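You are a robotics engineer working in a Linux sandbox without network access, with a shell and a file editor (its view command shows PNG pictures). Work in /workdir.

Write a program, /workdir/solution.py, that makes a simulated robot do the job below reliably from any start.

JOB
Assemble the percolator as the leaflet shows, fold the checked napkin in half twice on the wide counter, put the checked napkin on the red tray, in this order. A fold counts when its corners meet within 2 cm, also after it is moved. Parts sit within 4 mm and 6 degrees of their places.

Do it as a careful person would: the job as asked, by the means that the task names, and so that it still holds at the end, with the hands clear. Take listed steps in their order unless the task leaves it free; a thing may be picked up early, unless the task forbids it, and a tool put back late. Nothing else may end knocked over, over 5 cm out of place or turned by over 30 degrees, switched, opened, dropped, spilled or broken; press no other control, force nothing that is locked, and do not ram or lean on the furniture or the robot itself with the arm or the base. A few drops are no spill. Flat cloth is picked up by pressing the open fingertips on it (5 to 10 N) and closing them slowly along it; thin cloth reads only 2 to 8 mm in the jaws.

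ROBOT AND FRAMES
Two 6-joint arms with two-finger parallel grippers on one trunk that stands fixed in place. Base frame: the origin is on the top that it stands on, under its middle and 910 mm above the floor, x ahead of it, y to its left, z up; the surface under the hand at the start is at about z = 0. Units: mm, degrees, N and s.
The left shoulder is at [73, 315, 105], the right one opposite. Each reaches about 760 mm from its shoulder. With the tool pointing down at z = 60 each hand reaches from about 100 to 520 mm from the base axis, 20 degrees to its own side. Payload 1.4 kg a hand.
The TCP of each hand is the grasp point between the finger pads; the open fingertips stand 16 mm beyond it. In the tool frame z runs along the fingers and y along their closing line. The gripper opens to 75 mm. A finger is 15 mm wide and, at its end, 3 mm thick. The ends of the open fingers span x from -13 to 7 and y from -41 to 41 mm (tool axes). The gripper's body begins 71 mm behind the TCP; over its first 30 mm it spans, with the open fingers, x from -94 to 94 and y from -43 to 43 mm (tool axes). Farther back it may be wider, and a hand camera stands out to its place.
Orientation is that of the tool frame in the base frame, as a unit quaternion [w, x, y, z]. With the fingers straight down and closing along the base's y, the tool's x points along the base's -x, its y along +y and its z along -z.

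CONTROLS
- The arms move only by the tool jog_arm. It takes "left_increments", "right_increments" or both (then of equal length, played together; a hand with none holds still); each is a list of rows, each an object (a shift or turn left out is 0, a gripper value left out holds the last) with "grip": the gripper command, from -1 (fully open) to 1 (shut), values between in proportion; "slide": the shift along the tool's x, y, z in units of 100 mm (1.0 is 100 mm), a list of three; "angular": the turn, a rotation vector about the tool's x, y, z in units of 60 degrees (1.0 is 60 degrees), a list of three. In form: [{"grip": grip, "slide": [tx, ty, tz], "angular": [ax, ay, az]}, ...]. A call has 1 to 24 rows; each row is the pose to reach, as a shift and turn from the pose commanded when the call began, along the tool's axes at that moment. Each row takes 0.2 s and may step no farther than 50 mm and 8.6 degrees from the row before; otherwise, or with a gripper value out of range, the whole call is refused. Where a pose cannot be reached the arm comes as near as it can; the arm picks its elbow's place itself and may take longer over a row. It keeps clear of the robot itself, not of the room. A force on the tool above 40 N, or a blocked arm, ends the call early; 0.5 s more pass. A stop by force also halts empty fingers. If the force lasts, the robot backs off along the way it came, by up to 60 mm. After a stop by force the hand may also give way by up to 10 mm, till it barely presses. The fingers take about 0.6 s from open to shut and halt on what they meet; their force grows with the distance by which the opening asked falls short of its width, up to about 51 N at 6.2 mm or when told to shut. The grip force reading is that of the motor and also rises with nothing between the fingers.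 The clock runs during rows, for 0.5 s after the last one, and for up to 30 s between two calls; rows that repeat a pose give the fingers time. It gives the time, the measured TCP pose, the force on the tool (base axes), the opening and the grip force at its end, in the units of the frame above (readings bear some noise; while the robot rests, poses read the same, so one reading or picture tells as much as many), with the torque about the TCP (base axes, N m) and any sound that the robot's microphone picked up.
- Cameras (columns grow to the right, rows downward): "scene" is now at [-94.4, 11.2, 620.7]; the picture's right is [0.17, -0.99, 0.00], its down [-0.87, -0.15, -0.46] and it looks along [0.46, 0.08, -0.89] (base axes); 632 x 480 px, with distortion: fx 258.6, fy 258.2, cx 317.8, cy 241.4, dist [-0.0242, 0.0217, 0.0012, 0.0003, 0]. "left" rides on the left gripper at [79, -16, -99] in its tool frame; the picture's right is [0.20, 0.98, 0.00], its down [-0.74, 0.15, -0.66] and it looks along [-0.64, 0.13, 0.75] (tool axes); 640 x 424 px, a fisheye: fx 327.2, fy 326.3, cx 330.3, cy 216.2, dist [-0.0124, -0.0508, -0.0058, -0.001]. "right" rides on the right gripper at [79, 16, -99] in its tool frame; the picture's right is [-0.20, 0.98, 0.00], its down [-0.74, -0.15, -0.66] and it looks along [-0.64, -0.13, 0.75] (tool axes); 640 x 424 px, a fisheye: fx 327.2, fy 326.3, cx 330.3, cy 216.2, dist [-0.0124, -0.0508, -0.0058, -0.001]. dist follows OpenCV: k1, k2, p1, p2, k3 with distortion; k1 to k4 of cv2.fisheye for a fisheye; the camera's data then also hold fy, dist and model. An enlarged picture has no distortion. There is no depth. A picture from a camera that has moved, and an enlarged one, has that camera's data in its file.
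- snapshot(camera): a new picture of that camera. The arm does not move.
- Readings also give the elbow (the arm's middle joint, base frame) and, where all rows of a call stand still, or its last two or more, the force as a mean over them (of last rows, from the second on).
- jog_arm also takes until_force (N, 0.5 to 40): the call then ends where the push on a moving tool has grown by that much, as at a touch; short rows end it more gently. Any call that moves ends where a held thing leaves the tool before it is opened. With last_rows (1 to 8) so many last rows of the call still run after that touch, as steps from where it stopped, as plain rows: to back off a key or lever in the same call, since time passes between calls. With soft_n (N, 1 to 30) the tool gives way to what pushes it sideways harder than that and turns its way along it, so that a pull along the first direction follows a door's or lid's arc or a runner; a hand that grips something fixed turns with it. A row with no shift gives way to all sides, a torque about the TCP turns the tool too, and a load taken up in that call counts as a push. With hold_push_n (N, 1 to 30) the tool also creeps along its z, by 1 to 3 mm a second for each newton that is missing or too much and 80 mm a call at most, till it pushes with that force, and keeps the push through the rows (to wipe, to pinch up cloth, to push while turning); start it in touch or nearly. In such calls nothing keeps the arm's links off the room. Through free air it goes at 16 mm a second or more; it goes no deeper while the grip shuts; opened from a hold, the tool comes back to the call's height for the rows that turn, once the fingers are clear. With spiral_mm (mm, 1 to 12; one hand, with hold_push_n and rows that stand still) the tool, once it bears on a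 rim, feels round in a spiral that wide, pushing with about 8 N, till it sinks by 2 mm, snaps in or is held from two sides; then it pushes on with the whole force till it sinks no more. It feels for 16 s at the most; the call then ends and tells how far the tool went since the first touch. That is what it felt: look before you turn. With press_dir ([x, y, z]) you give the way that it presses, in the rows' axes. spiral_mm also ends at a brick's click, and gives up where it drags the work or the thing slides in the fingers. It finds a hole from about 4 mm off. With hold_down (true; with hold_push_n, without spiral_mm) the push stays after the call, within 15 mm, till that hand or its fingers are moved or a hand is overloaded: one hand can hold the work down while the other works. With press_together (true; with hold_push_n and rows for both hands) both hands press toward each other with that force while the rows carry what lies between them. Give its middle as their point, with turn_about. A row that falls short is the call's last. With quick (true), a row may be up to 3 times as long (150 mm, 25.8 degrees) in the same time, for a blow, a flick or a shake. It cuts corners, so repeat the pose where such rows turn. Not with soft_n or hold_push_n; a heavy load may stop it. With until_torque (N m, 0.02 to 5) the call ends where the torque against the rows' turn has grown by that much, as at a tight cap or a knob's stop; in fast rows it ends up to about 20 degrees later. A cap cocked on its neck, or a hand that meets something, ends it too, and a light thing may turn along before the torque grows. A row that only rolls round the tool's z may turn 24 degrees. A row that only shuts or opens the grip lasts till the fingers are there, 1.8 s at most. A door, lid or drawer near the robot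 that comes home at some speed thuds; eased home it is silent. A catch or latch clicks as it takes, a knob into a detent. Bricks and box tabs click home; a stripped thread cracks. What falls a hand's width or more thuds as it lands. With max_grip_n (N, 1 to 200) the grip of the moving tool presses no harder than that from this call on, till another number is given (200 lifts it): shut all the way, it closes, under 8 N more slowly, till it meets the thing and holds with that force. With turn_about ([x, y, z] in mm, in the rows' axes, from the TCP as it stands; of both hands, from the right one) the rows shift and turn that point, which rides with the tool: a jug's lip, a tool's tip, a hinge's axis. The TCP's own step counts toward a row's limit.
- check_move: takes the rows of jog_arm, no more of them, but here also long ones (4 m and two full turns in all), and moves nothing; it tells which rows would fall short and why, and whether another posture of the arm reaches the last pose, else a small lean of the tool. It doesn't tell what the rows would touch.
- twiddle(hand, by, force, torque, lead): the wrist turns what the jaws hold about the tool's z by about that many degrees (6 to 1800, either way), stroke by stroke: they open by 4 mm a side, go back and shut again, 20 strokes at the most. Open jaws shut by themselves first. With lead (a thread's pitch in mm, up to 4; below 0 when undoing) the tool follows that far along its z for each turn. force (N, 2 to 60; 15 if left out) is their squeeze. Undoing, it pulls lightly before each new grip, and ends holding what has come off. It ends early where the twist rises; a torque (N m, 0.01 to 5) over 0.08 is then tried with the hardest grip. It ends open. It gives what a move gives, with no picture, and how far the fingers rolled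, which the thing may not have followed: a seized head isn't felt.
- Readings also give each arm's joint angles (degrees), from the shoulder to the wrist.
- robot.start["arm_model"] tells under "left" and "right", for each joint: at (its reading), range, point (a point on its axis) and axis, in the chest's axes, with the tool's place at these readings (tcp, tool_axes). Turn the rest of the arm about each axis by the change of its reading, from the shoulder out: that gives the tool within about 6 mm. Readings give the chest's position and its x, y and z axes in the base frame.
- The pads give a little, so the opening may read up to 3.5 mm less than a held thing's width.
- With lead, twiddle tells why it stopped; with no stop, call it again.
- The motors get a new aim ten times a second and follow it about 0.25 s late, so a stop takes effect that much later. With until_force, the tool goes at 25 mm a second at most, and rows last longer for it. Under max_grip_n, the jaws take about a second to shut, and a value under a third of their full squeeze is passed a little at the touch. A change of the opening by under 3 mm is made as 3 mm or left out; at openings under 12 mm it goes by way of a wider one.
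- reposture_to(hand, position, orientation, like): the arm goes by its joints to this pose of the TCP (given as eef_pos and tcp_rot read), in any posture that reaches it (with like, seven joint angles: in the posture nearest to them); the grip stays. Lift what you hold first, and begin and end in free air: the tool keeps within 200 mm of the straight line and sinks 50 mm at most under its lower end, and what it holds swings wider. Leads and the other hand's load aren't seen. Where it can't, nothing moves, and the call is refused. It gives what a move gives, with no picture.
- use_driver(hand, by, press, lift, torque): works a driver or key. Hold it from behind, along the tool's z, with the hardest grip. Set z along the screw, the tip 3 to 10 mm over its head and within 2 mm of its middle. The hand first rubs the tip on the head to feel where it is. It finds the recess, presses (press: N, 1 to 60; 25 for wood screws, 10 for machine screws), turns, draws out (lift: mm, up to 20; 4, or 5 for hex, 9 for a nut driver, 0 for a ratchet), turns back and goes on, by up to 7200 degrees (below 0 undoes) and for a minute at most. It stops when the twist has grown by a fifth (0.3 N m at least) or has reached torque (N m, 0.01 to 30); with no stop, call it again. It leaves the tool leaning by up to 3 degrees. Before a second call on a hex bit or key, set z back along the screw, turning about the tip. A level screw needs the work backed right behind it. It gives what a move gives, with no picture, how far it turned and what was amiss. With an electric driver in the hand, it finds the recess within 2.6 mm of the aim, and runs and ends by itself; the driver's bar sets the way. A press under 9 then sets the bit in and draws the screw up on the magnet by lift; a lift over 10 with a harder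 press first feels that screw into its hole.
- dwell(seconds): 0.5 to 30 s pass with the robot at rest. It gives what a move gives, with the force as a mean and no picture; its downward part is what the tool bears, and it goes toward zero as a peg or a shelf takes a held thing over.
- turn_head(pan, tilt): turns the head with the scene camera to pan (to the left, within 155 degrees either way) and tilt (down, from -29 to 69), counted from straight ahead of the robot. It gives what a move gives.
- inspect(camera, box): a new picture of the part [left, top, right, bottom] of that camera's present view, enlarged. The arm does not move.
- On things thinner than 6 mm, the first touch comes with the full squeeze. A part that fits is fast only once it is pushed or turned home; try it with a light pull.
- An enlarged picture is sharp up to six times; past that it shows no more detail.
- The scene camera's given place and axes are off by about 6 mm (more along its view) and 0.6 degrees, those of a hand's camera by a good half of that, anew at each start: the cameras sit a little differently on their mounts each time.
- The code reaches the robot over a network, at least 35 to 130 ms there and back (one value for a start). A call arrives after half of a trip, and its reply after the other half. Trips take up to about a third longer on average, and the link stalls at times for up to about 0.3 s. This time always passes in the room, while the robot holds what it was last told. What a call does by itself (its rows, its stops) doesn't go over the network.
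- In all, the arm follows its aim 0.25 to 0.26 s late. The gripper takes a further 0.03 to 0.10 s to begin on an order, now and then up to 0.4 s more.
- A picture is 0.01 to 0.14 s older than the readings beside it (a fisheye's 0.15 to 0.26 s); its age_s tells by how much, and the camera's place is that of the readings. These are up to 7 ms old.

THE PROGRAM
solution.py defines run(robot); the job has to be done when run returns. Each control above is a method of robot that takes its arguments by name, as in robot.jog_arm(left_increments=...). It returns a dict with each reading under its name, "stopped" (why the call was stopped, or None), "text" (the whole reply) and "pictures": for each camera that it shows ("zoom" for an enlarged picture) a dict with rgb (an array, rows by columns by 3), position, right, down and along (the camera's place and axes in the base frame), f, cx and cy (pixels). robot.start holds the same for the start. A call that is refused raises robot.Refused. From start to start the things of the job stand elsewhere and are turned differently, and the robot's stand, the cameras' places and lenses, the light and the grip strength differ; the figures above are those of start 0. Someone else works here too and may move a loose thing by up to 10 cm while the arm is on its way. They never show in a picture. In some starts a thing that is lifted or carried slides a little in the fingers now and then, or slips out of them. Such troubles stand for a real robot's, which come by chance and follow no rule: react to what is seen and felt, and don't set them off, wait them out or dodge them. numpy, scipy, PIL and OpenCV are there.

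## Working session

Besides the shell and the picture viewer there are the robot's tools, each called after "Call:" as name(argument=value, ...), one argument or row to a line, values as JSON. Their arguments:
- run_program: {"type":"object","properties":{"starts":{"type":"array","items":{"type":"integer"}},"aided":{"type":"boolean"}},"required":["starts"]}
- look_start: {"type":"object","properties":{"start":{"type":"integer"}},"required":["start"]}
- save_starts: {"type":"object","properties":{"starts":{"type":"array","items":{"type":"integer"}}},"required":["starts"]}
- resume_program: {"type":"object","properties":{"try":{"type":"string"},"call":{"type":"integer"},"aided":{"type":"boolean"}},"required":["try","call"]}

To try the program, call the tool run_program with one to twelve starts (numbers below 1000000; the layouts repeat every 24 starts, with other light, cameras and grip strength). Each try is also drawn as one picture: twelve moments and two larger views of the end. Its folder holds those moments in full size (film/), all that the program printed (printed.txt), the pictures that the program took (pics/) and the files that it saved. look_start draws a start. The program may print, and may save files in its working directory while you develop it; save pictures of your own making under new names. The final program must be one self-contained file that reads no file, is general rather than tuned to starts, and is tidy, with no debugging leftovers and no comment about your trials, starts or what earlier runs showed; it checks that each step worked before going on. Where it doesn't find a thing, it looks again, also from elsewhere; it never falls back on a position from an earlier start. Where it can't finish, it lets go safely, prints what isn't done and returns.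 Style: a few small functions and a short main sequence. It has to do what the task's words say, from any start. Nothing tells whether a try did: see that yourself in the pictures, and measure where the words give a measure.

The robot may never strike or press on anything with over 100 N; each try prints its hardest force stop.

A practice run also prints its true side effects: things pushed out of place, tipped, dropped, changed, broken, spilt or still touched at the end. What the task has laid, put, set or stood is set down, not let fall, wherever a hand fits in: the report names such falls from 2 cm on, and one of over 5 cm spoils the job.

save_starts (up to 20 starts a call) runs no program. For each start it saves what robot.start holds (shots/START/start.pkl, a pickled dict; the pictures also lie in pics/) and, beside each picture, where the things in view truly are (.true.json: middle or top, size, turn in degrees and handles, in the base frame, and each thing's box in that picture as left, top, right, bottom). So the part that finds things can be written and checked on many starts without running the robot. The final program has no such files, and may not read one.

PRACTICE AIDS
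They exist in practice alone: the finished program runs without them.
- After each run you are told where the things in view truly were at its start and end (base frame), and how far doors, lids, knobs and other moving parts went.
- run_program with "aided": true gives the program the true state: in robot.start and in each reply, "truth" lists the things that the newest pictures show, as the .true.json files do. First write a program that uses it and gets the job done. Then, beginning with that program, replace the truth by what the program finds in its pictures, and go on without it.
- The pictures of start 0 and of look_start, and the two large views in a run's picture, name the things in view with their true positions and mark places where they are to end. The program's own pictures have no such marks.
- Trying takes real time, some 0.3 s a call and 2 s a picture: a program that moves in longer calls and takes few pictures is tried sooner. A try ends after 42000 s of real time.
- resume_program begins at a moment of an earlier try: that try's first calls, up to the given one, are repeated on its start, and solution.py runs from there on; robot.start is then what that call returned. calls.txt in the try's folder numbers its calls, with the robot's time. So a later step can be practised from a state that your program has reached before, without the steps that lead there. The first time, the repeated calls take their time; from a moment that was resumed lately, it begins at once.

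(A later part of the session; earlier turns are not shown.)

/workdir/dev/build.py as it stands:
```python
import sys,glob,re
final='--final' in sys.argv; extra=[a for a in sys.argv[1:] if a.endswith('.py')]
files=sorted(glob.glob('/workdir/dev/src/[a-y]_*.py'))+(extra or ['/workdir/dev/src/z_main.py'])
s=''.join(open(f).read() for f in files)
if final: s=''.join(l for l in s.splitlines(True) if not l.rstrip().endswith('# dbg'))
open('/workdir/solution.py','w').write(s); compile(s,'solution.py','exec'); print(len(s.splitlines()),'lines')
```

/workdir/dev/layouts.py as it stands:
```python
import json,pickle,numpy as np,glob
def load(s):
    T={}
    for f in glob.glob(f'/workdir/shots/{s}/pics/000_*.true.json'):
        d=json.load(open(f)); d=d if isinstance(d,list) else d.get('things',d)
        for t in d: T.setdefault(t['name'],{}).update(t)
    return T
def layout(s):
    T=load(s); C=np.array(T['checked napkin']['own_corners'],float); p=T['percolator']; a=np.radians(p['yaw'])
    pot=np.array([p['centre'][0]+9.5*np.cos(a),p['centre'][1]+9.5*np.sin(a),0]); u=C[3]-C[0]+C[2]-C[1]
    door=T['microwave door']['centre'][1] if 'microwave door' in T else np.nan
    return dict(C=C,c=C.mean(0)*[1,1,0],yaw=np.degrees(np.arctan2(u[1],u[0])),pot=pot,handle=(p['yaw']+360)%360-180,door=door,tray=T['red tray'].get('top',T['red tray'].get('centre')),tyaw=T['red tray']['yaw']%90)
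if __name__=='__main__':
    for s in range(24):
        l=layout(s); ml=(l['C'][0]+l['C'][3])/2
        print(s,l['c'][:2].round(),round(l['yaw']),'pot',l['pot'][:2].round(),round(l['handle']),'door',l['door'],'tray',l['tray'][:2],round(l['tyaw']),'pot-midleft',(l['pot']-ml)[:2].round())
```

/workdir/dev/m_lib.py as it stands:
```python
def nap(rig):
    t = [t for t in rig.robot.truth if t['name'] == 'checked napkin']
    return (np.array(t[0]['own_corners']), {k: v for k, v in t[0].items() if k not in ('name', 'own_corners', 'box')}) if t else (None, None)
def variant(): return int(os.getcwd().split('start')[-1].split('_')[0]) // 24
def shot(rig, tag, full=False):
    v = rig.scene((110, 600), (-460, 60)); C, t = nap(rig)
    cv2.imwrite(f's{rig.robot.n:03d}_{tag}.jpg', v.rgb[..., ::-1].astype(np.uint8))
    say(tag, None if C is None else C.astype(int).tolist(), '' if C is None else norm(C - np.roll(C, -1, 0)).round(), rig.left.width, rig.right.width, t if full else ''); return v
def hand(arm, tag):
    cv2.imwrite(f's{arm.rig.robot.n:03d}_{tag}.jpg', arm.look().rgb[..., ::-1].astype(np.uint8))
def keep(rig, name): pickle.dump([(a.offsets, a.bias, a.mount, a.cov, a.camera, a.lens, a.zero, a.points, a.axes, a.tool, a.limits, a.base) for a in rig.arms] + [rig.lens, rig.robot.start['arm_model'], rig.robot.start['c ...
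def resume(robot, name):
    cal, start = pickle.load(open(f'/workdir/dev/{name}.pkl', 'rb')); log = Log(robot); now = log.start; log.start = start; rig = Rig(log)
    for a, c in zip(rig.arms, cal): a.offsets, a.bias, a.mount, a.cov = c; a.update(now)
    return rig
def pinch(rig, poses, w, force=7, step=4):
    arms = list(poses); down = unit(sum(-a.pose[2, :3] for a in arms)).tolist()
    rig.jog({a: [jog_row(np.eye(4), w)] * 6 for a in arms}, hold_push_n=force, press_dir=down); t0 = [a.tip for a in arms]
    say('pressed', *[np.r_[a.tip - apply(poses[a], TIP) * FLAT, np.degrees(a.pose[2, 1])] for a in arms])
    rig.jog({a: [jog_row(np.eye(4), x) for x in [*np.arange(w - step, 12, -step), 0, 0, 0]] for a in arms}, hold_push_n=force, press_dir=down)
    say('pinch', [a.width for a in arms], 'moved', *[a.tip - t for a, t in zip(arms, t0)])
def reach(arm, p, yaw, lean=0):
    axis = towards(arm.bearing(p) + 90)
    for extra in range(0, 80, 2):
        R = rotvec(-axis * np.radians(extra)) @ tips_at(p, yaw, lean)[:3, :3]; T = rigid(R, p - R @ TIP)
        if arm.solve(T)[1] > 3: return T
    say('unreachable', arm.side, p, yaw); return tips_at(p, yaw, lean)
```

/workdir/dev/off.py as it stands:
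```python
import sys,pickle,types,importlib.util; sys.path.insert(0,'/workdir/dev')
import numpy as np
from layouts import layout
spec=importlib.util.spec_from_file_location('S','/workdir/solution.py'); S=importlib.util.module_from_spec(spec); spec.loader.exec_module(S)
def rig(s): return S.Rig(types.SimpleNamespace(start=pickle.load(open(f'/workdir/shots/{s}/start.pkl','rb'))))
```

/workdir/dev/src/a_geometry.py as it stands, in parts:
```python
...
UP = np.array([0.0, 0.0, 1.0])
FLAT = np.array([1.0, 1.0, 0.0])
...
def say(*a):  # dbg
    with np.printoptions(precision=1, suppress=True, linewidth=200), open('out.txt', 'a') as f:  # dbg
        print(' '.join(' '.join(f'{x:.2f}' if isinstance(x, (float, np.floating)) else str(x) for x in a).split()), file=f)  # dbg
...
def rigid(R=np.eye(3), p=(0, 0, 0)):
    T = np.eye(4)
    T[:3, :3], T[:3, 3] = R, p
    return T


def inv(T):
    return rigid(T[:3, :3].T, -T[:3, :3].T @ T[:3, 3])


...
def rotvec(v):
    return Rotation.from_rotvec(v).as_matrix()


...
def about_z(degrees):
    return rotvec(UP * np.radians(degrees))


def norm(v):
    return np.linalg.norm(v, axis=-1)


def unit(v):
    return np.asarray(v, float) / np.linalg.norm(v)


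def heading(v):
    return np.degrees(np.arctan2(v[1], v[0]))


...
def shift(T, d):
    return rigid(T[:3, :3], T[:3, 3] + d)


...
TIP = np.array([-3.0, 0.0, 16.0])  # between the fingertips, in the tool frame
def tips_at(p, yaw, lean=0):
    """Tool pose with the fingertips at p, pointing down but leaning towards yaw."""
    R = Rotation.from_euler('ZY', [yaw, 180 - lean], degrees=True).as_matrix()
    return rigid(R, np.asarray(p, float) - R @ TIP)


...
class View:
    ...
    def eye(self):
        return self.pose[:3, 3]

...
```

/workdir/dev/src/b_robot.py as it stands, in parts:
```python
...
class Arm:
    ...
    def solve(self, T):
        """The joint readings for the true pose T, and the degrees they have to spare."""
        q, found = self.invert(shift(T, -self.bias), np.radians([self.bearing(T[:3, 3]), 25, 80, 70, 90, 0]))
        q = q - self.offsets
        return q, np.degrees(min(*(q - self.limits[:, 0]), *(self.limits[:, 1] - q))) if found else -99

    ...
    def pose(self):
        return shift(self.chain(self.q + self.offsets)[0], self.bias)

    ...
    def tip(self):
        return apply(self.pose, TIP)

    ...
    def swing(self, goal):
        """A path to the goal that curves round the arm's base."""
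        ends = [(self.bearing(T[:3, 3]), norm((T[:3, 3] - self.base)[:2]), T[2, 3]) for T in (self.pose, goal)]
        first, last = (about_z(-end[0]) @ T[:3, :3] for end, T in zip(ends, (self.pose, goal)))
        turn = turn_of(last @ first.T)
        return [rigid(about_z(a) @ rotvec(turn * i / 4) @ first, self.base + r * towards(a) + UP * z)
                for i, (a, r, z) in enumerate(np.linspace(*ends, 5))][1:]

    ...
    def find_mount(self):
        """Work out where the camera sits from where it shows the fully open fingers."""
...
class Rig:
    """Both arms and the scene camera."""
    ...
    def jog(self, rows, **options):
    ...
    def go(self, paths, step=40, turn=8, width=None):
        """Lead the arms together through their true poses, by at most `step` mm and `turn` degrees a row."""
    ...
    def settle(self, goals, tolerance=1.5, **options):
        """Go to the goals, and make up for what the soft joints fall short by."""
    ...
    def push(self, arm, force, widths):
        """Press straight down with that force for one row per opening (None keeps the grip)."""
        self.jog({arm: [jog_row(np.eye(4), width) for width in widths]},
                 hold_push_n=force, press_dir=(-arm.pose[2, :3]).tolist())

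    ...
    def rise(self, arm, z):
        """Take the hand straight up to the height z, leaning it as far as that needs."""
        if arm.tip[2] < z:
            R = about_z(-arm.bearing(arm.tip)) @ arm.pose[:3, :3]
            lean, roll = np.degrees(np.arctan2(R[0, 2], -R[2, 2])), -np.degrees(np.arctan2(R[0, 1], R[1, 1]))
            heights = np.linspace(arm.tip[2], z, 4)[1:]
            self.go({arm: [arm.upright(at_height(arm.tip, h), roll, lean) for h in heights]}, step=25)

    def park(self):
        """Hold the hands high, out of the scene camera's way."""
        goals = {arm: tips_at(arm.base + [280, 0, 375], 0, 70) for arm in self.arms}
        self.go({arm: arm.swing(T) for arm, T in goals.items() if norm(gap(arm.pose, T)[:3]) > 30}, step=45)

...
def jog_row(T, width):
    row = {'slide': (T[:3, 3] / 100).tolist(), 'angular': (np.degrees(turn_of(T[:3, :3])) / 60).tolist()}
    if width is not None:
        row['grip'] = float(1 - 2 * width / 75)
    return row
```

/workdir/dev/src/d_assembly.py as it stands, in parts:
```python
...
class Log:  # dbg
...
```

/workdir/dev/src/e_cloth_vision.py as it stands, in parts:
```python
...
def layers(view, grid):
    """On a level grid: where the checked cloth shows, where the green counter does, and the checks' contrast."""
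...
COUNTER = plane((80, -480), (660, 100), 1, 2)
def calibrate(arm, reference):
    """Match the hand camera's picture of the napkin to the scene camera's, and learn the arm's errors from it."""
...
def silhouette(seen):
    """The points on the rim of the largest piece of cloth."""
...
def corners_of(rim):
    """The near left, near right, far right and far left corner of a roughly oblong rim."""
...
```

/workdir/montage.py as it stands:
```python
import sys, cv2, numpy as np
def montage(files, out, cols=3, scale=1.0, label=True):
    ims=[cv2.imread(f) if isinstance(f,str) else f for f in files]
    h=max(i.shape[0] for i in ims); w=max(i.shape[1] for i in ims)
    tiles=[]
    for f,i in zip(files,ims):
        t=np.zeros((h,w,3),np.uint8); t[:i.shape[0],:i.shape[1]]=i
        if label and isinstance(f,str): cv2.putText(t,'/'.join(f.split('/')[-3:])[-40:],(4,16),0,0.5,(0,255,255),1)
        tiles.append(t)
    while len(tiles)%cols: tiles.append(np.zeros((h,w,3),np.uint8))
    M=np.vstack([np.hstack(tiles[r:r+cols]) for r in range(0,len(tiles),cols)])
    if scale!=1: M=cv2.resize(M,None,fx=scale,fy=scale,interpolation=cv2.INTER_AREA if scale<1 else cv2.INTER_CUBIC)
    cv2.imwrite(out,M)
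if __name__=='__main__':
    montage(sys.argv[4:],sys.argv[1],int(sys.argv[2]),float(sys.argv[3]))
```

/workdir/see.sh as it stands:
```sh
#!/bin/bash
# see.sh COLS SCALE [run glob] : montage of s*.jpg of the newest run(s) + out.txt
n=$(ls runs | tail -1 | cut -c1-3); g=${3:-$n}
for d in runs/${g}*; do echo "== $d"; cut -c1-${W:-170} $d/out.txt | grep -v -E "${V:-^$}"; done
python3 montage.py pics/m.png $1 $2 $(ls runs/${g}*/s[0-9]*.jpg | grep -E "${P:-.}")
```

Call:
run_program(
  starts=[4],
  aided=true,
)

```text
start 4: the program ran to its end; ended at 45 s after 29 calls; force stops 0; side effects: none; picture: runs/025_start4/film.png
truly, at the start (base frame, mm): percolator middle [410.0, 139.0, 58.0], turned -155.0 degrees; pump stem middle [406.0, 322.0, 56.0], turned -88.0 degrees; coil spring middle [348.0, 385.0, 12.0], turned -88.0 degrees; coffee strainer middle [408.0, 449.0, 22.0], turned -88.0 degrees; spreader disc middle [276.0, 445.0, 10.0], turned -88.0 degrees; percolator lid middle [288.0, 321.0, 24.0], turned -88.0 degrees; checked napkin middle [375.0, -202.0, 0.0], its own corners [[186.0, -38.0, 1.0], [214.0, -380.0, 1.0], [555.0, -359.0, 1.0], [527.0, -17.0, 1.0]], 100% lying open; wide counter top [400.0, 20.0, 0.0], turned -90.0 degrees; red tray top [344.0, 381.0, 4.0], turned -88.0 degrees; red tray middle [344.0, 381.0, 6.0], turned -88.0 degrees; microwave door middle [481.0, -543.0, 144.0], turned to 0.0 degrees (shut 0.0, open 100.0); orange t-shirt middle [195.0, 744.0, 2.0], its own corners (two of the hem, then the upper outer ends) [[362.0, 975.0, 2.0], [29.0, 975.0, 2.0], [-57.0, 629.0, 3.0], [447.0, 629.0, 3.0]], the middle of its top edge [195.0, 541.0, 2.0], 100% lying open; microwave time dial middle [236.0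, -518.0, 149.0], turned to 0.0 degrees (shut 0.0, open 330.0); microwave stop button middle [258.0, -527.0, 47.0], slid to -0.0 (shut 0.0, open 2.0); microwave start button middle [214.0, -527.0, 47.0], slid to -0.0 (shut 0.0, open 2.0); microwave turntable middle [472.0, -713.0, 49.0], turned to 0.0 degrees (shut 0.0, open 90.0)
truly, at the end (base frame, mm): percolator middle [410.0, 139.0, 58.0], turned -155.0 degrees; pump stem middle [406.0, 322.0, 56.0], turned -88.0 degrees; coil spring middle [348.0, 385.0, 12.0], turned -88.0 degrees; coffee strainer middle [408.0, 449.0, 22.0], turned -88.0 degrees; spreader disc middle [276.0, 445.0, 10.0], turned -88.0 degrees; percolator lid middle [288.0, 321.0, 24.0], turned -88.0 degrees; checked napkin middle [322.0, -208.0, 4.0], its own corners [[363.0, -16.0, 1.0], [417.0, -353.0, 1.0], [424.0, -371.0, 1.0], [410.0, -93.0, 1.0]], 52% lying open; wide counter top [400.0, 20.0, 0.0], turned -90.0 degrees; red tray top [344.0, 381.0, 4.0], turned -88.0 degrees; microwave time dial middle [236.0, -518.0, 149.0], turned to 0.0 degrees (shut 0.0, open 330.0); microwave door middle [481.0, -543.0, 144.0], turned to 0.0 degrees (shut 0.0, open 100.0); red tray middle [344.0, 381.0, 6.0], turned -88.0 degrees; microwave stop button middle [258.0, -527.0, 47.0], slid to -0.0 (shut 0.0, open 2.0); microwave start button middle [214.0, -527.0, 47.0], slid to -0.0 (shut 0.0, open 2.0); glass dish middle [425.0, -728.0, 296.0], turned 180.0 degrees
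truly, parts that move: microwave door turns from 0 (shut) to 100 (open) degrees: 0 at the start, 0 to 0 on the way, 0 at the end; microwave time dial turns from 0 (shut) to 330 (open) degrees: 0 at the start, 0 to 0 on the way, 0 at the end; microwave stop button slides from 0 (shut) to 2 (open) mm: -0 at the start, -0 to -0 on the way, -0 at the end; microwave start button slides from 0 (shut) to 2 (open) mm: -0 at the start, -0 to -0 on the way, -0 at the end; microwave turntable turns from 0 (shut) to 90 (open) degrees: 0 at the start, 0 to 0 on the way, 0 at the end; toaster cancel button slides from 0 (shut) to 2 (open) mm: -0 at the start, -0 to -0 on the way, -0 at the end; toaster browning dial turns from 0 (shut) to 250 (open) degrees: 100 at the start, 100 to 100 on the way, 100 at the end
```

```bash
cd /workdir; W=400 ./see.sh 3 0.55
```

```text
== runs/025_start4
start [[186, -38, 1], [214, -380, 1], [555, -359, 1], [527, -17, 1]] [343. 342. 343. 342.] 75.00 75.00
seen-true [[ 8. 5.8 -1. ] [ 8.2 10. -1. ] [ 7. 15.2 -1. ] [ 2.3 14.1 -1. ]]
dict_values([4, 0])
mount left [-0.3 -2.3 -4.9] 0.06
cal left [-5.3 11.2 -2.6 -1.3 2.7 6.2] 0.97 23399
mount right [-0.5 4.4 0.7] 0.01
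cal right [ 0.5 12.2 1. 1. -6.8 3.1] 0.98 22735
cal left [-0.6 -0.5 -1.7 -0.2 -0.1 -0. ] 0.97 15740
cal right [-0.2 0.3 -1.6 -0. -0.1 0.3] 0.98 17548
pressed [-0.1 -0.9 2.5 0.3] [-0.2 -0.3 1.5 -0.2]
pinch [1.8, 1.8] moved [-1.8 -2.1 -1. ] [ 0.9 -1.1 -0.1]
pinched [[219, -31, 1], [231, -375, 1], [535, -364, 1], [513, -23, 1]] [344. 304. 342. 294.] 1.80 1.80
[ 5. -3.3 170.9] [ 0. 1. 183.]
up [[393, -41, 25], [386, -365, 31], [425, -372, 37], [393, -70, 3]] [324. 40. 306. 36.] 1.80 1.80
down [[364, -16, 1], [417, -353, 1], [424, -371, 1], [411, -93, 1]] [341. 19. 278. 90.] 1.80 1.80
fold1 [[363, -16, 1], [417, -353, 1], [424, -371, 1], [410, -93, 1]] [341. 19. 278. 90.] 49.80 49.80 {'centre': [322.0, -208.0, 4.0], 'corners': [[261.0, -384.0, 18.0], [424.0, -371.0, 1.0], [363.0, -16.0, 1.0], [232.0, -46.0, 1.0]], 'top_z': 34.0, 'lies_open': 0.52}
29
```

View /workdir/pics/m.png

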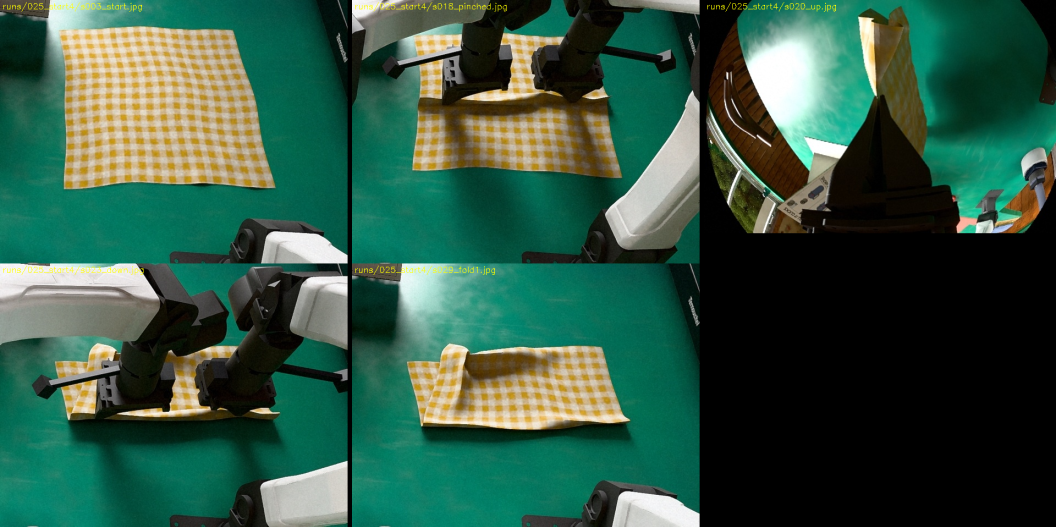

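```bash
cd /workdir
cat > dev/m_t.py <<'EOF'
def run(robot):
    rig = resume(robot, 'cal4'); L, R = rig.arms
    off = np.array([7, 12, 0.]); shot(rig, 'begin'); C = nap(rig)[0] * FLAT + off
    def slide(h, p, d, yaw, force, w=0, lean=0):
        rig.go({h: reach(h, p + UP * 40, yaw, lean)}, width=w); rig.settle({h: reach(h, p + UP * 8, yaw, lean)})
        rig.push(h, force, [w] * 5); t = h.tip; n = int(norm(d) / 5)
        rig.jog({h: [jog_row(rigid(p=h.pose[:3, :3].T @ d * min(i + 1, n) / n), w) for i in range(n + 1)]}, hold_push_n=force, press_dir=(-h.pose[2, :3]).tolist())
        say('slid', t, h.tip - t); rig.go({h: shift(h.pose, UP * 50)}); rig.rise(h, 150)
    rig.go({R: R.swing(reach(R, C[2] + [-40, 40, 200], 0))})
    slide(R, C[2] + [-25, 25, 0], np.array([25., 0, 0]), 0, 2); shot(rig, 'slide2N'); hand(R, 'r')
    C = nap(rig)[0] * FLAT + off
    slide(R, C[2] + [-25, 25, 0], np.array([0, -20., 0]), 0, 8); shot(rig, 'slide8N'); hand(R, 'r')
    slide(R, np.array([370, -150, 0.]), np.array([0, 115., 0]), 0, 2); rig.park(); shot(rig, 'comb')
    C = nap(rig)[0] * FLAT + off; p = np.array([330, -330, 0.])
    rig.go({R: R.swing(reach(R, p + UP * 150, 0))}, width=60); poses = {R: tips_at(p + UP * 8, 0)}; rig.settle(poses, step=25)
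    pinch(rig, poses, 60); hand(R, 'pinched'); rig.go({R: shift(R.pose, UP * 30)}); rig.go({R: reach(R, p + UP * 150, 0)}, step=20); shot(rig, 'lifted'); hand(R, 'lifted')
EOF
python3 dev/build.py dev/m_lib.py dev/m_t.py; tail -3 runs/025_start4/calls.txt | cut -c1-100
```

```text
943 lines
27 41.0 s jog_arm
28 44.8 s jog_arm
29 44.9 s inspect
```

Call:
resume_program(
  try="025_start4",
  call=29,
  aided=true,
)

```text
start 4: the program ran to its end; ended at 95 s after 40 calls; force stops 0; side effects: none; picture: runs/026_start4/film.png
truly, at the start (base frame, mm): percolator middle [410.0, 139.0, 58.0], turned -155.0 degrees; pump stem middle [406.0, 322.0, 56.0], turned -88.0 degrees; coil spring middle [348.0, 385.0, 12.0], turned -88.0 degrees; coffee strainer middle [408.0, 449.0, 22.0], turned -88.0 degrees; spreader disc middle [276.0, 445.0, 10.0], turned -88.0 degrees; percolator lid middle [288.0, 321.0, 24.0], turned -88.0 degrees; checked napkin middle [375.0, -202.0, 0.0], its own corners [[186.0, -38.0, 1.0], [214.0, -380.0, 1.0], [555.0, -359.0, 1.0], [527.0, -17.0, 1.0]], 100% lying open; wide counter top [400.0, 20.0, 0.0], turned -90.0 degrees; red tray top [344.0, 381.0, 4.0], turned -88.0 degrees; red tray middle [344.0, 381.0, 6.0], turned -88.0 degrees; microwave door middle [481.0, -543.0, 144.0], turned to 0.0 degrees (shut 0.0, open 100.0); orange t-shirt middle [195.0, 744.0, 2.0], its own corners (two of the hem, then the upper outer ends) [[362.0, 975.0, 2.0], [29.0, 975.0, 2.0], [-57.0, 629.0, 3.0], [447.0, 629.0, 3.0]], the middle of its top edge [195.0, 541.0, 2.0], 100% lying open; microwave time dial middle [236.0, -518.0, 149.0], turned to 0.0 degrees (shut 0.0, open 330.0); microwave stop button middle [258.0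, -527.0, 47.0], slid to -0.0 (shut 0.0, open 2.0); microwave start button middle [214.0, -527.0, 47.0], slid to -0.0 (shut 0.0, open 2.0); microwave turntable middle [472.0, -713.0, 49.0], turned to 0.0 degrees (shut 0.0, open 90.0)
truly, at the end (base frame, mm): percolator middle [410.0, 139.0, 58.0], turned -155.0 degrees; pump stem middle [406.0, 322.0, 56.0], turned -88.0 degrees; coil spring middle [348.0, 385.0, 12.0], turned -88.0 degrees; coffee strainer middle [408.0, 449.0, 22.0], turned -88.0 degrees; spreader disc middle [276.0, 445.0, 10.0], turned -88.0 degrees; percolator lid middle [288.0, 321.0, 24.0], turned -88.0 degrees; checked napkin middle [340.0, -118.0, 3.0], its own corners [[370.0, 76.0, 1.0], [442.0, -259.0, 1.0], [450.0, -277.0, 1.0], [424.0, 19.0, 1.0]], 55% lying open; wide counter top [400.0, 20.0, 0.0], turned -90.0 degrees; red tray top [344.0, 381.0, 4.0], turned -88.0 degrees; microwave time dial middle [236.0, -518.0, 149.0], turned to 0.0 degrees (shut 0.0, open 330.0); microwave stop button middle [258.0, -527.0, 47.0], slid to -0.0 (shut 0.0, open 2.0); microwave start button middle [214.0, -527.0, 47.0], slid to -0.0 (shut 0.0, open 2.0); microwave door middle [481.0, -543.0, 144.0], turned to 0.0 degrees (shut 0.0, open 100.0); red tray middle [344.0, 381.0, 6.0], turned -88.0 degrees; toaster cancel button middle [-10.0, -545.0, 38.0], slid to -0.0 (shut 0.0, open 2.0); glass dish middle [425.0, -728.0, 296.0], turned 180.0 degrees
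truly, parts that move: microwave door turns from 0 (shut) to 100 (open) degrees: 0 at the start, 0 to 0 on the way, 0 at the end; microwave time dial turns from 0 (shut) to 330 (open) degrees: 0 at the start, 0 to 0 on the way, 0 at the end; microwave stop button slides from 0 (shut) to 2 (open) mm: -0 at the start, -0 to -0 on the way, -0 at the end; microwave start button slides from 0 (shut) to 2 (open) mm: -0 at the start, -0 to -0 on the way, -0 at the end; microwave turntable turns from 0 (shut) to 90 (open) degrees: 0 at the start, 0 to 0 on the way, 0 at the end; toaster cancel button slides from 0 (shut) to 2 (open) mm: -0 at the start, -0 to -0 on the way, -0 at the end; toaster browning dial turns from 0 (shut) to 250 (open) degrees: 100 at the start, 100 to 100 on the way, 100 at the end
```

```bash
cd /workdir; ./see.sh 3 0.6
```

```text
== runs/026_start4
begin [[363, -16, 1], [417, -353, 1], [424, -371, 1], [410, -93, 1]] [341. 19. 278. 90.] 49.80 49.80
slid [ 408.6 -334.9 3.7] [15.7 -0.5 1.1]
slide2N [[361, -20, 1], [434, -355, 1], [443, -372, 1], [413, -93, 1]] [343. 19. 281. 90.] 49.80 0.00
slid [ 425.7 -335.4 4.3] [ -2.2 -16.5 0.1]
slide8N [[371, -33, 1], [432, -371, 1], [440, -388, 1], [420, -108, 1]] [343. 19. 281. 90.] 49.80 0.00
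slid [ 370.4 -151.7 3.4] [ -0.6 112.6 2.9]
comb [[370, 76, 1], [442, -259, 1], [450, -277, 1], [424, 19, 1]] [343. 20. 297. 79.] 49.80 0.00
pressed [-1. -0.5 -0.1 -0. ]
pinch [0.0] moved [ 0.5 -0.2 -0.2]
lifted [[370, 76, 1], [442, -259, 1], [450, -277, 1], [424, 19, 1]] [343. 20. 297. 79.] 49.80 0.00
```

View /workdir/pics/m.png

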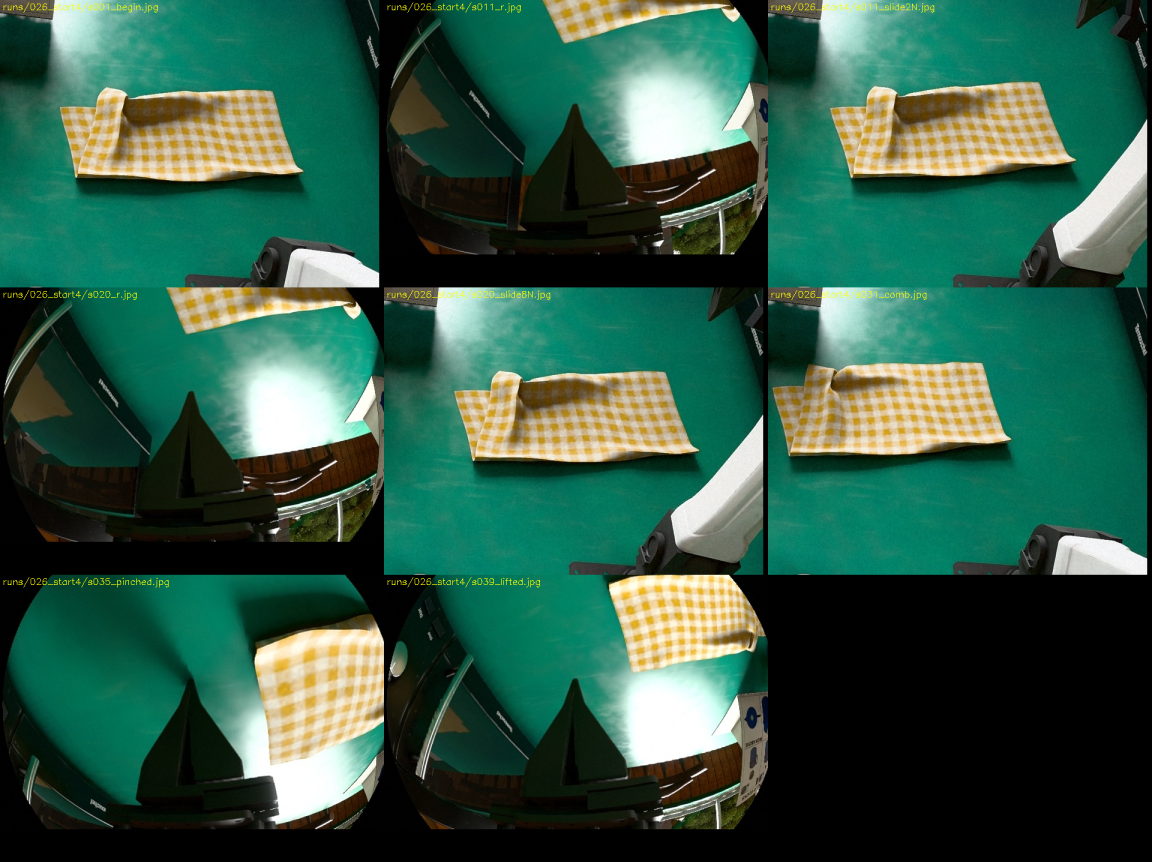

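```bash
cd /workdir
cat >> dev/m_lib.py <<'EOF'
def tilted(h, p, yaw, lean, axis, tilt):
    for extra in range(0, 50, 2):
        R = rotvec(axis * np.radians(tilt)) @ tips_at(p, yaw, lean + extra)[:3, :3]; T = rigid(R, p - R @ TIP)
        if h.solve(T)[1] > 3:
            if extra: say('extra lean', h.side, p, extra)
            return T
    say('unreachable', h.side, p, yaw); return tips_at(p, yaw, lean)
def crease_fold(rig, ref, C, inset, w, force, leans=None, bias=6, land=230, first=False, half=171):
    L, R = rig.arms
    u = unit(C[3] - C[0] + C[2] - C[1]); a = heading(u); mid = {L: (C[0] + C[3]) / 2, R: (C[1] + C[2]) / 2}; v = unit(mid[L] - mid[R])
    p = {L: mid[L] - v * inset - u * bias, R: mid[R] + v * inset - u * bias}; yaw = {L: a - 90, R: a + 90}
    lean = leans or {h: next(l for l in range(0, 40, 2) if h.solve(tips_at(p[h], yaw[h], l))[1] > 5) for h in p}; say(lean.values())
    out = {L: v * (0 if first else 50), R: -v * (0 if first else 50)}
    rig.go({L: L.swing(reach(L, p[L] + UP * 240 + out[L], yaw[L] + 30, 0)), R: R.swing(reach(R, p[R] + UP * 240 + out[R], yaw[R] - 50, 0))}, width=75)
    rig.go({h: reach(h, p[h] + UP * 120 + out[h], yaw[h], lean[h]) for h in p})
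    for h in p:
        if first: h.find_mount()
        calibrate(h, ref)
    rig.go({h: tips_at(p[h] + UP * 35, yaw[h], lean[h]) for h in p}, width=w, step=25)
    for h in p: calibrate(h, ref)
    poses = {h: tips_at(p[h] + UP * 10, yaw[h], lean[h]) for h in p}; rig.settle(poses, step=25)
    pinch(rig, poses, w, force); shot(rig, 'pinched'); hand(L, 'l'); hand(R, 'r')
    rig.go({h: tips_at(p[h] + UP * 35, yaw[h], lean[h]) for h in p}, step=15)
    s0 = land - (p[L] + p[R])[0] / 2; H = half - w / 2 + 10
    def carry(way): rig.go({h: [tilted(h, p[h] + u * s + UP * z, yaw[h], lean[h], -v, t) for s, z, t in way] for h in p}, step=15)
    carry([(0, 60, 10), (0, 110, 25), (0, H + 15, 40), (s0 + H + 45, H + 20, 40)]); say(L.tip - p[L], R.tip - p[R]); shot(rig, 'up')
    carry([(s0 + H + 5, H - 12, 40), (s0 + H - 35, H - 40, 40), (s0 + 10, 20, 45), (s0, 13, 45)]); say(L.tip - p[L], R.tip - p[R]); shot(rig, 'down')
    rig.jog({h: [jog_row(np.eye(4), 18)] * 2 for h in p})
    rig.go({h: h.pose @ rigid(p=(0, 0, -45)) for h in p}, step=15)
    rig.go({h: shift(h.pose, UP * 70 + out[h]) for h in p}); rig.park()
EOF
cat > dev/m_f1.py <<'EOF'
def run(robot):
    rig = Rig(Log(robot)); L, R = rig.arms; V = variant()
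    rig.rise(L, L.tip[2] + 80); rig.park()
    ref = layers(shot(rig, 'start'), COUNTER); C = corners_of(silhouette(ref))
    crease_fold(rig, ref, C, *[(25, 60, 9), (25, 70, 9), (15, 60, 9)][V], first=True)
    ref = layers(shot(rig, 'fold1', True), COUNTER); C = corners_of(silhouette(ref)); keep(rig, f'cal{V}'); say(rig.robot.n)
    c = C.mean(0); y0 = [45, -45, 45][V]; turn = [-90, 90, -90][V]; goal = np.array([310, -190, 0])
    rig.go({R: R.swing(reach(R, c + UP * 150, y0))}, width=75); rig.settle({R: tips_at(c + UP * 10, y0)}, step=25)
    rig.push(R, 5, [75] * 5); A = R.pose; M = lambda f: rigid(about_z(turn * f), c + (goal - c) * f) @ rigid(p=-c)
    rig.jog({R: [jog_row(inv(A) @ M(min(1, i / 20)) @ A, 75) for i in range(1, 23)]}, hold_push_n=5)
    rig.go({R: shift(R.pose, UP * 60)}); rig.rise(R, 150); rig.park(); shot(rig, 'turned'); say(rig.robot.n)
EOF
python3 dev/build.py dev/m_lib.py dev/m_f1.py
```

```text
968 lines
```

Call:
run_program(
  starts=[4,28,52],
  aided=true,
)

```text
start 4: the program ran to its end; ended at 69 s after 40 calls; force stops 0; side effects: none; picture: runs/027_start4/film.png
truly, at the start (base frame, mm): percolator middle [410.0, 139.0, 58.0], turned -155.0 degrees; pump stem middle [406.0, 322.0, 56.0], turned -88.0 degrees; coil spring middle [348.0, 385.0, 12.0], turned -88.0 degrees; coffee strainer middle [408.0, 449.0, 22.0], turned -88.0 degrees; spreader disc middle [276.0, 445.0, 10.0], turned -88.0 degrees; percolator lid middle [288.0, 321.0, 24.0], turned -88.0 degrees; checked napkin middle [375.0, -202.0, 0.0], its own corners [[186.0, -38.0, 1.0], [214.0, -380.0, 1.0], [555.0, -359.0, 1.0], [527.0, -17.0, 1.0]], 100% lying open; wide counter top [400.0, 20.0, 0.0], turned -90.0 degrees; red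 tray top [344.0, 381.0, 4.0], turned -88.0 degrees; red tray middle [344.0, 381.0, 6.0], turned -88.0 degrees; microwave door middle [481.0, -543.0, 144.0], turned to 0.0 degrees (shut 0.0, open 100.0); orange t-shirt middle [195.0, 744.0, 2.0], its own corners (two of the hem, then the upper outer ends) [[362.0, 975.0, 2.0], [29.0, 975.0, 2.0], [-57.0, 629.0, 3.0], [447.0, 629.0, 3.0]], the middle of its top edge [195.0, 541.0, 2.0], 100% lying open; microwave time dial middle [236.0, -518.0, 149.0], turned to 0.0 degrees (shut 0.0, open 330.0); microwave stop button middle [258.0, -527.0, 47.0], slid to -0.0 (shut 0.0, open 2.0); microwave start button middle [214.0, -527.0, 47.0], slid to -0.0 (shut 0.0, open 2.0); microwave turntable middle [472.0, -713.0, 49.0], turned to 0.0 degrees (shut 0.0, open 90.0)
truly, at the end (base frame, mm): percolator middle [410.0, 139.0, 58.0], turned -155.0 degrees; pump stem middle [406.0, 322.0, 56.0], turned -88.0 degrees; coil spring middle [348.0, 385.0, 12.0], turned -88.0 degrees; coffee strainer middle [408.0, 449.0, 22.0], turned -88.0 degrees; spreader disc middle [276.0, 445.0, 10.0], turned -88.0 degrees; percolator lid middle [288.0, 321.0, 24.0], turned -88.0 degrees; checked napkin middle [306.0, -191.0, 2.0], its own corners [[492.0, -211.0, 1.0], [158.0, -285.0, 1.0], [164.0, -325.0, 1.0], [482.0, -215.0, 1.0]], 55% lying open; wide counter top [400.0, 20.0, 0.0], turned -90.0 degrees; red tray top [344.0, 381.0, 4.0], turned -88.0 degrees; microwave time dial middle [236.0, -518.0, 149.0], turned to 0.0 degrees (shut 0.0, open 330.0); microwave door middle [481.0, -543.0, 144.0], turned to 0.0 degrees (shut 0.0, open 100.0); red tray middle [344.0, 381.0, 6.0], turned -88.0 degrees; microwave stop button middle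 [258.0, -527.0, 47.0], slid to -0.0 (shut 0.0, open 2.0); microwave start button middle [214.0, -527.0, 47.0], slid to -0.0 (shut 0.0, open 2.0); glass dish middle [425.0, -728.0, 296.0], turned 180.0 degrees
truly, parts that move: microwave door turns from 0 (shut) to 100 (open) degrees: 0 at the start, 0 to 0 on the way, 0 at the end; microwave time dial turns from 0 (shut) to 330 (open) degrees: 0 at the start, 0 to 0 on the way, 0 at the end; microwave stop button slides from 0 (shut) to 2 (open) mm: -0 at the start, -0 to -0 on the way, -0 at the end; microwave start button slides from 0 (shut) to 2 (open) mm: -0 at the start, -0 to -0 on the way, -0 at the end; microwave turntable turns from 0 (shut) to 90 (open) degrees: 0 at the start, 0 to 0 on the way, 0 at the end; toaster cancel button slides from 0 (shut) to 2 (open) mm: -0 at the start, -0 to -0 on the way, -0 at the end; toaster browning dial turns from 0 (shut) to 250 (open) degrees: 100 at the start, 100 to 100 on the way, 100 at the end; toaster lever slides from 0 (shut) to 76 (open) mm: -0 at the start, -0 to -0 on the way, -0 at the end

start 28: the program ran to its end; ended at 65 s after 40 calls; force stops 0; side effects: none; picture: runs/027_start28/film.png
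truly, at the start (base frame, mm): percolator middle [410.0, 139.0, 58.0], turned -155.0 degrees; pump stem middle [406.0, 322.0, 56.0], turned -88.0 degrees; coil spring middle [348.0, 385.0, 12.0], turned -88.0 degrees; coffee strainer middle [408.0, 449.0, 22.0], turned -88.0 degrees; spreader disc middle [276.0, 445.0, 10.0], turned -88.0 degrees; percolator lid middle [288.0, 321.0, 24.0], turned -88.0 degrees; checked napkin middle [375.0, -202.0, 0.0], its own corners [[186.0, -38.0, 1.0], [214.0, -380.0, 1.0], [555.0, -359.0, 1.0], [527.0, -17.0, 1.0]], 100% lying open; wide counter top [400.0, 20.0, 0.0], turned -90.0 degrees; red tray top [344.0, 381.0, 4.0], turned -88.0 degrees; red tray middle [344.0, 381.0, 6.0], turned -88.0 degrees; microwave door middle [481.0, -543.0, 144.0], turned to 0.0 degrees (shut 0.0, open 100.0); orange t-shirt middle [195.0, 744.0, 2.0], its own corners (two of the hem, then the upper outer ends) [[362.0, 975.0, 2.0], [29.0, 975.0, 2.0], [-57.0, 629.0, 3.0], [447.0, 629.0, 3.0]], the middle of its top edge [195.0, 541.0, 2.0], 100% lying open; microwave time dial middle [236.0, -518.0, 149.0], turned to 0.0 degrees (shut 0.0, open 330.0); microwave stop button middle [258.0, -527.0, 47.0], slid to -0.0 (shut 0.0, open 2.0); microwave start button middle [214.0, -527.0, 47.0], slid to -0.0 (shut 0.0, open 2.0); microwave turntable middle [472.0, -713.0, 49.0], turned to 0.0 degrees (shut 0.0, open 90.0)
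truly, at the end (base frame, mm): percolator middle [410.0, 139.0, 58.0], turned -155.0 degrees; pump stem middle [406.0, 322.0, 56.0], turned -88.0 degrees; coil spring middle [348.0, 385.0, 12.0], turned -88.0 degrees; coffee strainer middle [408.0, 449.0, 22.0], turned -88.0 degrees; spreader disc middle [276.0, 445.0, 10.0], turned -88.0 degrees; percolator lid middle [288.0, 321.0, 24.0], turned -88.0 degrees; checked napkin middle [319.0, -198.0, 2.0], its own corners [[140.0, -144.0, 1.0], [482.0, -135.0, 1.0], [487.0, -96.0, 1.0], [147.0, -106.0, 1.0]], 59% lying open; wide counter top [400.0, 20.0, 0.0], turned -90.0 degrees; red tray top [344.0, 381.0, 4.0], turned -88.0 degrees; microwave time dial middle [236.0, -518.0, 149.0], turned to 0.0 degrees (shut 0.0, open 330.0); microwave door middle [481.0, -543.0, 144.0], turned to 0.0 degrees (shut 0.0, open 100.0); red tray middle [344.0, 381.0, 6.0], turned -88.0 degrees; microwave stop button middle [258.0, -527.0, 47.0], slid to -0.0 (shut 0.0, open 2.0); microwave start button middle [214.0, -527.0, 47.0], slid to -0.0 (shut 0.0, open 2.0); glass dish middle [425.0, -728.0, 296.0], turned 180.0 degrees
truly, parts that move: microwave door turns from 0 (shut) to 100 (open) degrees: 0 at the start, 0 to 0 on the way, 0 at the end; microwave time dial turns from 0 (shut) to 330 (open) degrees: 0 at the start, 0 to 0 on the way, 0 at the end; microwave stop button slides from 0 (shut) to 2 (open) mm: -0 at the start, -0 to -0 on the way, -0 at the end; microwave start button slides from 0 (shut) to 2 (open) mm: -0 at the start, -0 to -0 on the way, -0 at the end; microwave turntable turns from 0 (shut) to 90 (open) degrees: 0 at the start, 0 to 0 on the way, 0 at the end; toaster cancel button slides from 0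 (shut) to 2 (open) mm: -0 at the start, -0 to -0 on the way, -0 at the end; toaster browning dial turns from 0 (shut) to 250 (open) degrees: 100 at the start, 100 to 100 on the way, 100 at the end; toaster lever slides from 0 (shut) to 76 (open) mm: -0 at the start, -0 to -0 on the way, -0 at the end

start 52: the program ran to its end; ended at 61 s after 38 calls; force stops 0; side effects: none; picture: runs/027_start52/film.png
truly, at the start (base frame, mm): percolator middle [410.0, 139.0, 58.0], turned -155.0 degrees; pump stem middle [406.0, 322.0, 56.0], turned -88.0 degrees; coil spring middle [348.0, 385.0, 12.0], turned -88.0 degrees; coffee strainer middle [408.0, 449.0, 22.0], turned -88.0 degrees; spreader disc middle [276.0, 445.0, 10.0], turned -88.0 degrees; percolator lid middle [288.0, 321.0, 24.0], turned -88.0 degrees; checked napkin middle [375.0, -202.0, 0.0], its own corners [[186.0, -38.0, 1.0], [214.0, -380.0, 1.0], [555.0, -359.0, 1.0], [527.0, -17.0, 1.0]], 100% lying open; wide counter top [400.0, 20.0, 0.0], turned -90.0 degrees; red tray top [344.0, 381.0, 4.0], turned -88.0 degrees; red tray middle [344.0, 381.0, 6.0], turned -88.0 degrees; microwave door middle [481.0, -543.0, 144.0], turned to 0.0 degrees (shut 0.0, open 100.0); orange t-shirt middle [195.0, 744.0, 2.0], its own corners (two of the hem, then the upper outer ends) [[362.0, 975.0, 2.0], [29.0, 975.0, 2.0], [-57.0, 629.0, 3.0], [447.0, 629.0, 3.0]], the middle of its top edge [195.0, 541.0, 2.0], 100% lying open; microwave time dial middle [236.0, -518.0, 149.0], turned to 0.0 degrees (shut 0.0, open 330.0); microwave stop button middle [258.0, -527.0, 47.0], slid to -0.0 (shut 0.0, open 2.0); microwave start button middle [214.0, -527.0, 47.0], slid to -0.0 (shut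 0.0, open 2.0); microwave turntable middle [472.0, -713.0, 49.0], turned to 0.0 degrees (shut 0.0, open 90.0)
truly, at the end (base frame, mm): percolator middle [410.0, 139.0, 58.0], turned -155.0 degrees; pump stem middle [406.0, 322.0, 56.0], turned -88.0 degrees; coil spring middle [348.0, 385.0, 12.0], turned -88.0 degrees; coffee strainer middle [408.0, 449.0, 22.0], turned -88.0 degrees; spreader disc middle [276.0, 445.0, 10.0], turned -88.0 degrees; percolator lid middle [288.0, 321.0, 24.0], turned -88.0 degrees; checked napkin middle [310.0, -172.0, 6.0], its own corners [[364.0, -26.0, 1.0], [232.0, -211.0, 8.0], [124.0, -222.0, 1.0], [448.0, -319.0, 1.0]], 61% lying open; wide counter top [400.0, 20.0, 0.0], turned -90.0 degrees; red tray top [344.0, 381.0, 4.0], turned -88.0 degrees; microwave time dial middle [236.0, -518.0, 149.0], turned to 0.0 degrees (shut 0.0, open 330.0); red tray middle [344.0, 381.0, 6.0], turned -88.0 degrees; microwave door middle [481.0, -543.0, 144.0], turned to 0.0 degrees (shut 0.0, open 100.0); microwave stop button middle [258.0, -527.0, 47.0], slid to -0.0 (shut 0.0, open 2.0); microwave start button middle [214.0, -527.0, 47.0], slid to -0.0 (shut 0.0, open 2.0)
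truly, parts that move: microwave door turns from 0 (shut) to 100 (open) degrees: 0 at the start, 0 to 0 on the way, 0 at the end; microwave time dial turns from 0 (shut) to 330 (open) degrees: 0 at the start, 0 to 0 on the way, 0 at the end; microwave stop button slides from 0 (shut) to 2 (open) mm: -0 at the start, -0 to -0 on the way, -0 at the end; microwave start button slides from 0 (shut) to 2 (open) mm: -0 at the start, -0 to -0 on the way, -0 at the end; microwave turntable turns from 0 (shut) to 90 (open) degrees: 0 at the start, 0 to 0 on the way, 0 at the end; toaster cancel button slides from 0 (shut) to 2 (open) mm: -0 at the start, -0 to -0 on the way, -0 at the end; toaster browning dial turns from 0 (shut) to 250 (open) degrees: 100 at the start, 100 to 100 on the way, 100 at the end; toaster lever slides from 0 (shut) to 76 (open) mm: -0 at the start, -0 to -0 on the way, -0 at the end
```

```bash
cd /workdir; V="^(cal|mount|start)" P="pinched|up|fold1|turned" ./see.sh 4 0.5
```

```text
== runs/027_start28
dict_values([0, 0])
pressed [-0.4 1.2 -0.5 0.4] [-1.3 -0.5 -1.4 -0.2]
pinch [2.0, 1.8] moved [-1.6 -1. -1.7] [-0.4 -2.5 -0.4]
pinched [[218, -37, 1], [244, -380, 1], [543, -359, 1], [509, -17, 1]] [344. 300. 344. 292.] 2.00 1.80
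[ 68. 5.3 165.7] [ 67.8 5.1 164. ]
up [[417, -21, 34], [456, -361, 35], [463, -372, 9], [426, -32, 4]] [342. 29. 342. 33.] 2.00 1.80
[-118.7 -10.6 13.2] [-116.3 -9.2 18.9]
down [[360, -26, 1], [388, -370, 1], [427, -372, 1], [370, -37, 1]] [345. 39. 340. 15.] 2.00 1.80
NOTE None ["right hand out of reach, approached as far as the arm can: row 1 (row 1: the arm would meet the robot's body; short by 9.0 mm and 0.0 degrees)"]
fold1 [[360, -26, 1], [388, -369, 1], [426, -372, 1], [370, -37, 1]] [344. 38. 340. 15.] 18.00 17.80 {'centre': [315.0, -210.0, 2.0], 'corners': [[242.0, -386.0, 11.0], [
30
turned [[140, -144, 1], [482, -135, 1], [487, -96, 1], [147, -106, 1]] [342. 39. 340. 39.] 18.00 74.80
40
== runs/027_start4
dict_values([0, 0])
pressed [ 0.7 -1.4 1.6 0.3] [ 1.1 0.7 1.1 -0.4]
pinch [1.9, 1.8] moved [-2. 0.4 -1. ] [-3.4 -2.6 0.1]
pinched [[215, -35, 1], [240, -379, 1], [542, -358, 1], [507, -16, 1]] [345. 303. 344. 293.] 1.90 1.80
[ 55.7 2.8 170. ] [ 52. 3.6 169.6]
up [[400, -24, 34], [437, -363, 35], [441, -373, 8], [432, -34, 6]] [341. 29. 339. 44.] 1.90 1.80
NOTE None ["right hand out of reach, approached as far as the arm can: row 18 (row 18: the arm would meet the robot's body; short by 5.0 mm and 0.0 degrees)"]
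[-128.5 -12.6 21.5] [-119.8 -5.9 24. ]
down [[347, -18, 1], [386, -359, 1], [429, -357, 1], [349, -28, 1]] [343. 43. 339. 10.] 1.90 1.80
NOTE None ["right hand out of reach, approached as far as the arm can: row 1 (row 1: the arm would meet the robot's body; short by 9.0 mm and 0.0 degrees)"]
fold1 [[344, -21, 1], [388, -362, 1], [430, -360, 1], [347, -32, 1]] [344. 42. 338. 11.] 17.90 17.80 {'centre': [308.0, -206.0, 2.0], 'corners': [[248.0, -385.0, 15.0], [
30
turned [[492, -211, 1], [158, -285, 1], [164, -325, 1], [482, -215, 1]] [342. 40. 336. 11.] 17.90 74.70
40
== runs/027_start52
dict_values([0, 0])
pressed [ 0.1 0.6 -0.6 0.7] [ 0.3 0.2 0.1 -0.2]
pinch [0.0, 2.0] moved [-2.8 0.1 -1.4] [-3.3 -2.2 0.1]
pinched [[216, -37, 1], [243, -379, 1], [538, -379, 1], [546, -37, 1]] [343. 295. 342. 330.] 0.00 2.00
[ 56.1 4. 174.3] [ 52.9 5.4 166.5]
up [[225, -212, 1], [460, -351, 37], [436, -416, 22], [522, -135, 1]] [275. 71. 295. 307.] 0.00 2.00
NOTE None ["right hand out of reach, approached as far as the arm can: row 19 (row 19: the arm would meet the robot's body; short by 13.0 mm and 0.0 degrees)"]
[-136. -9.2 11.5] [-120.8 -7.4 21.4]
down [[222, -207, 1], [392, -356, 4], [386, -460, 1], [522, -148, 1]] [226. 104. 340. 306.] 0.00 2.00
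NOTE None ["right hand out of reach, approached as far as the arm can: row 1 (row 1: the arm would meet the robot's body; short by 9.0 mm and 0.0 degrees)"]
fold1 [[222, -207, 1], [393, -356, 5], [390, -462, 1], [522, -148, 1]] [227. 106. 341. 306.] 18.00 18.00 {'centre': [362.0, -274.0, 8.0], 'corners': [[390.0, -462.0, 1.0]
29
turned [[364, -26, 1], [232, -211, 8], [124, -222, 1], [448, -319, 1]] [227. 109. 338. 305.] 18.00 74.80
38
```

View /workdir/pics/m.png

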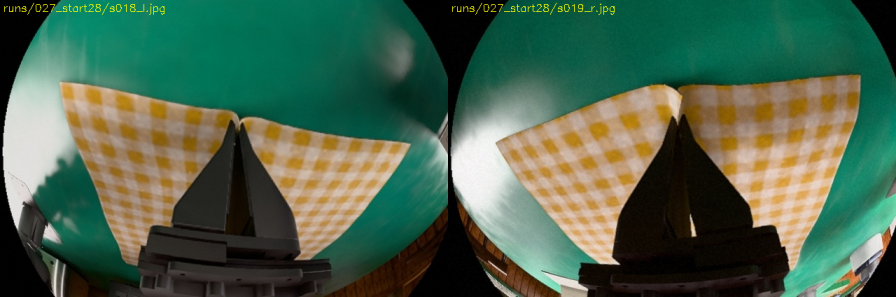

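```bash
cd /workdir
python3 montage.py pics/m.png 2 0.7 runs/027_start28/s0*_l.jpg runs/027_start28/s0*_r.jpg
```

```text
(no output)
```

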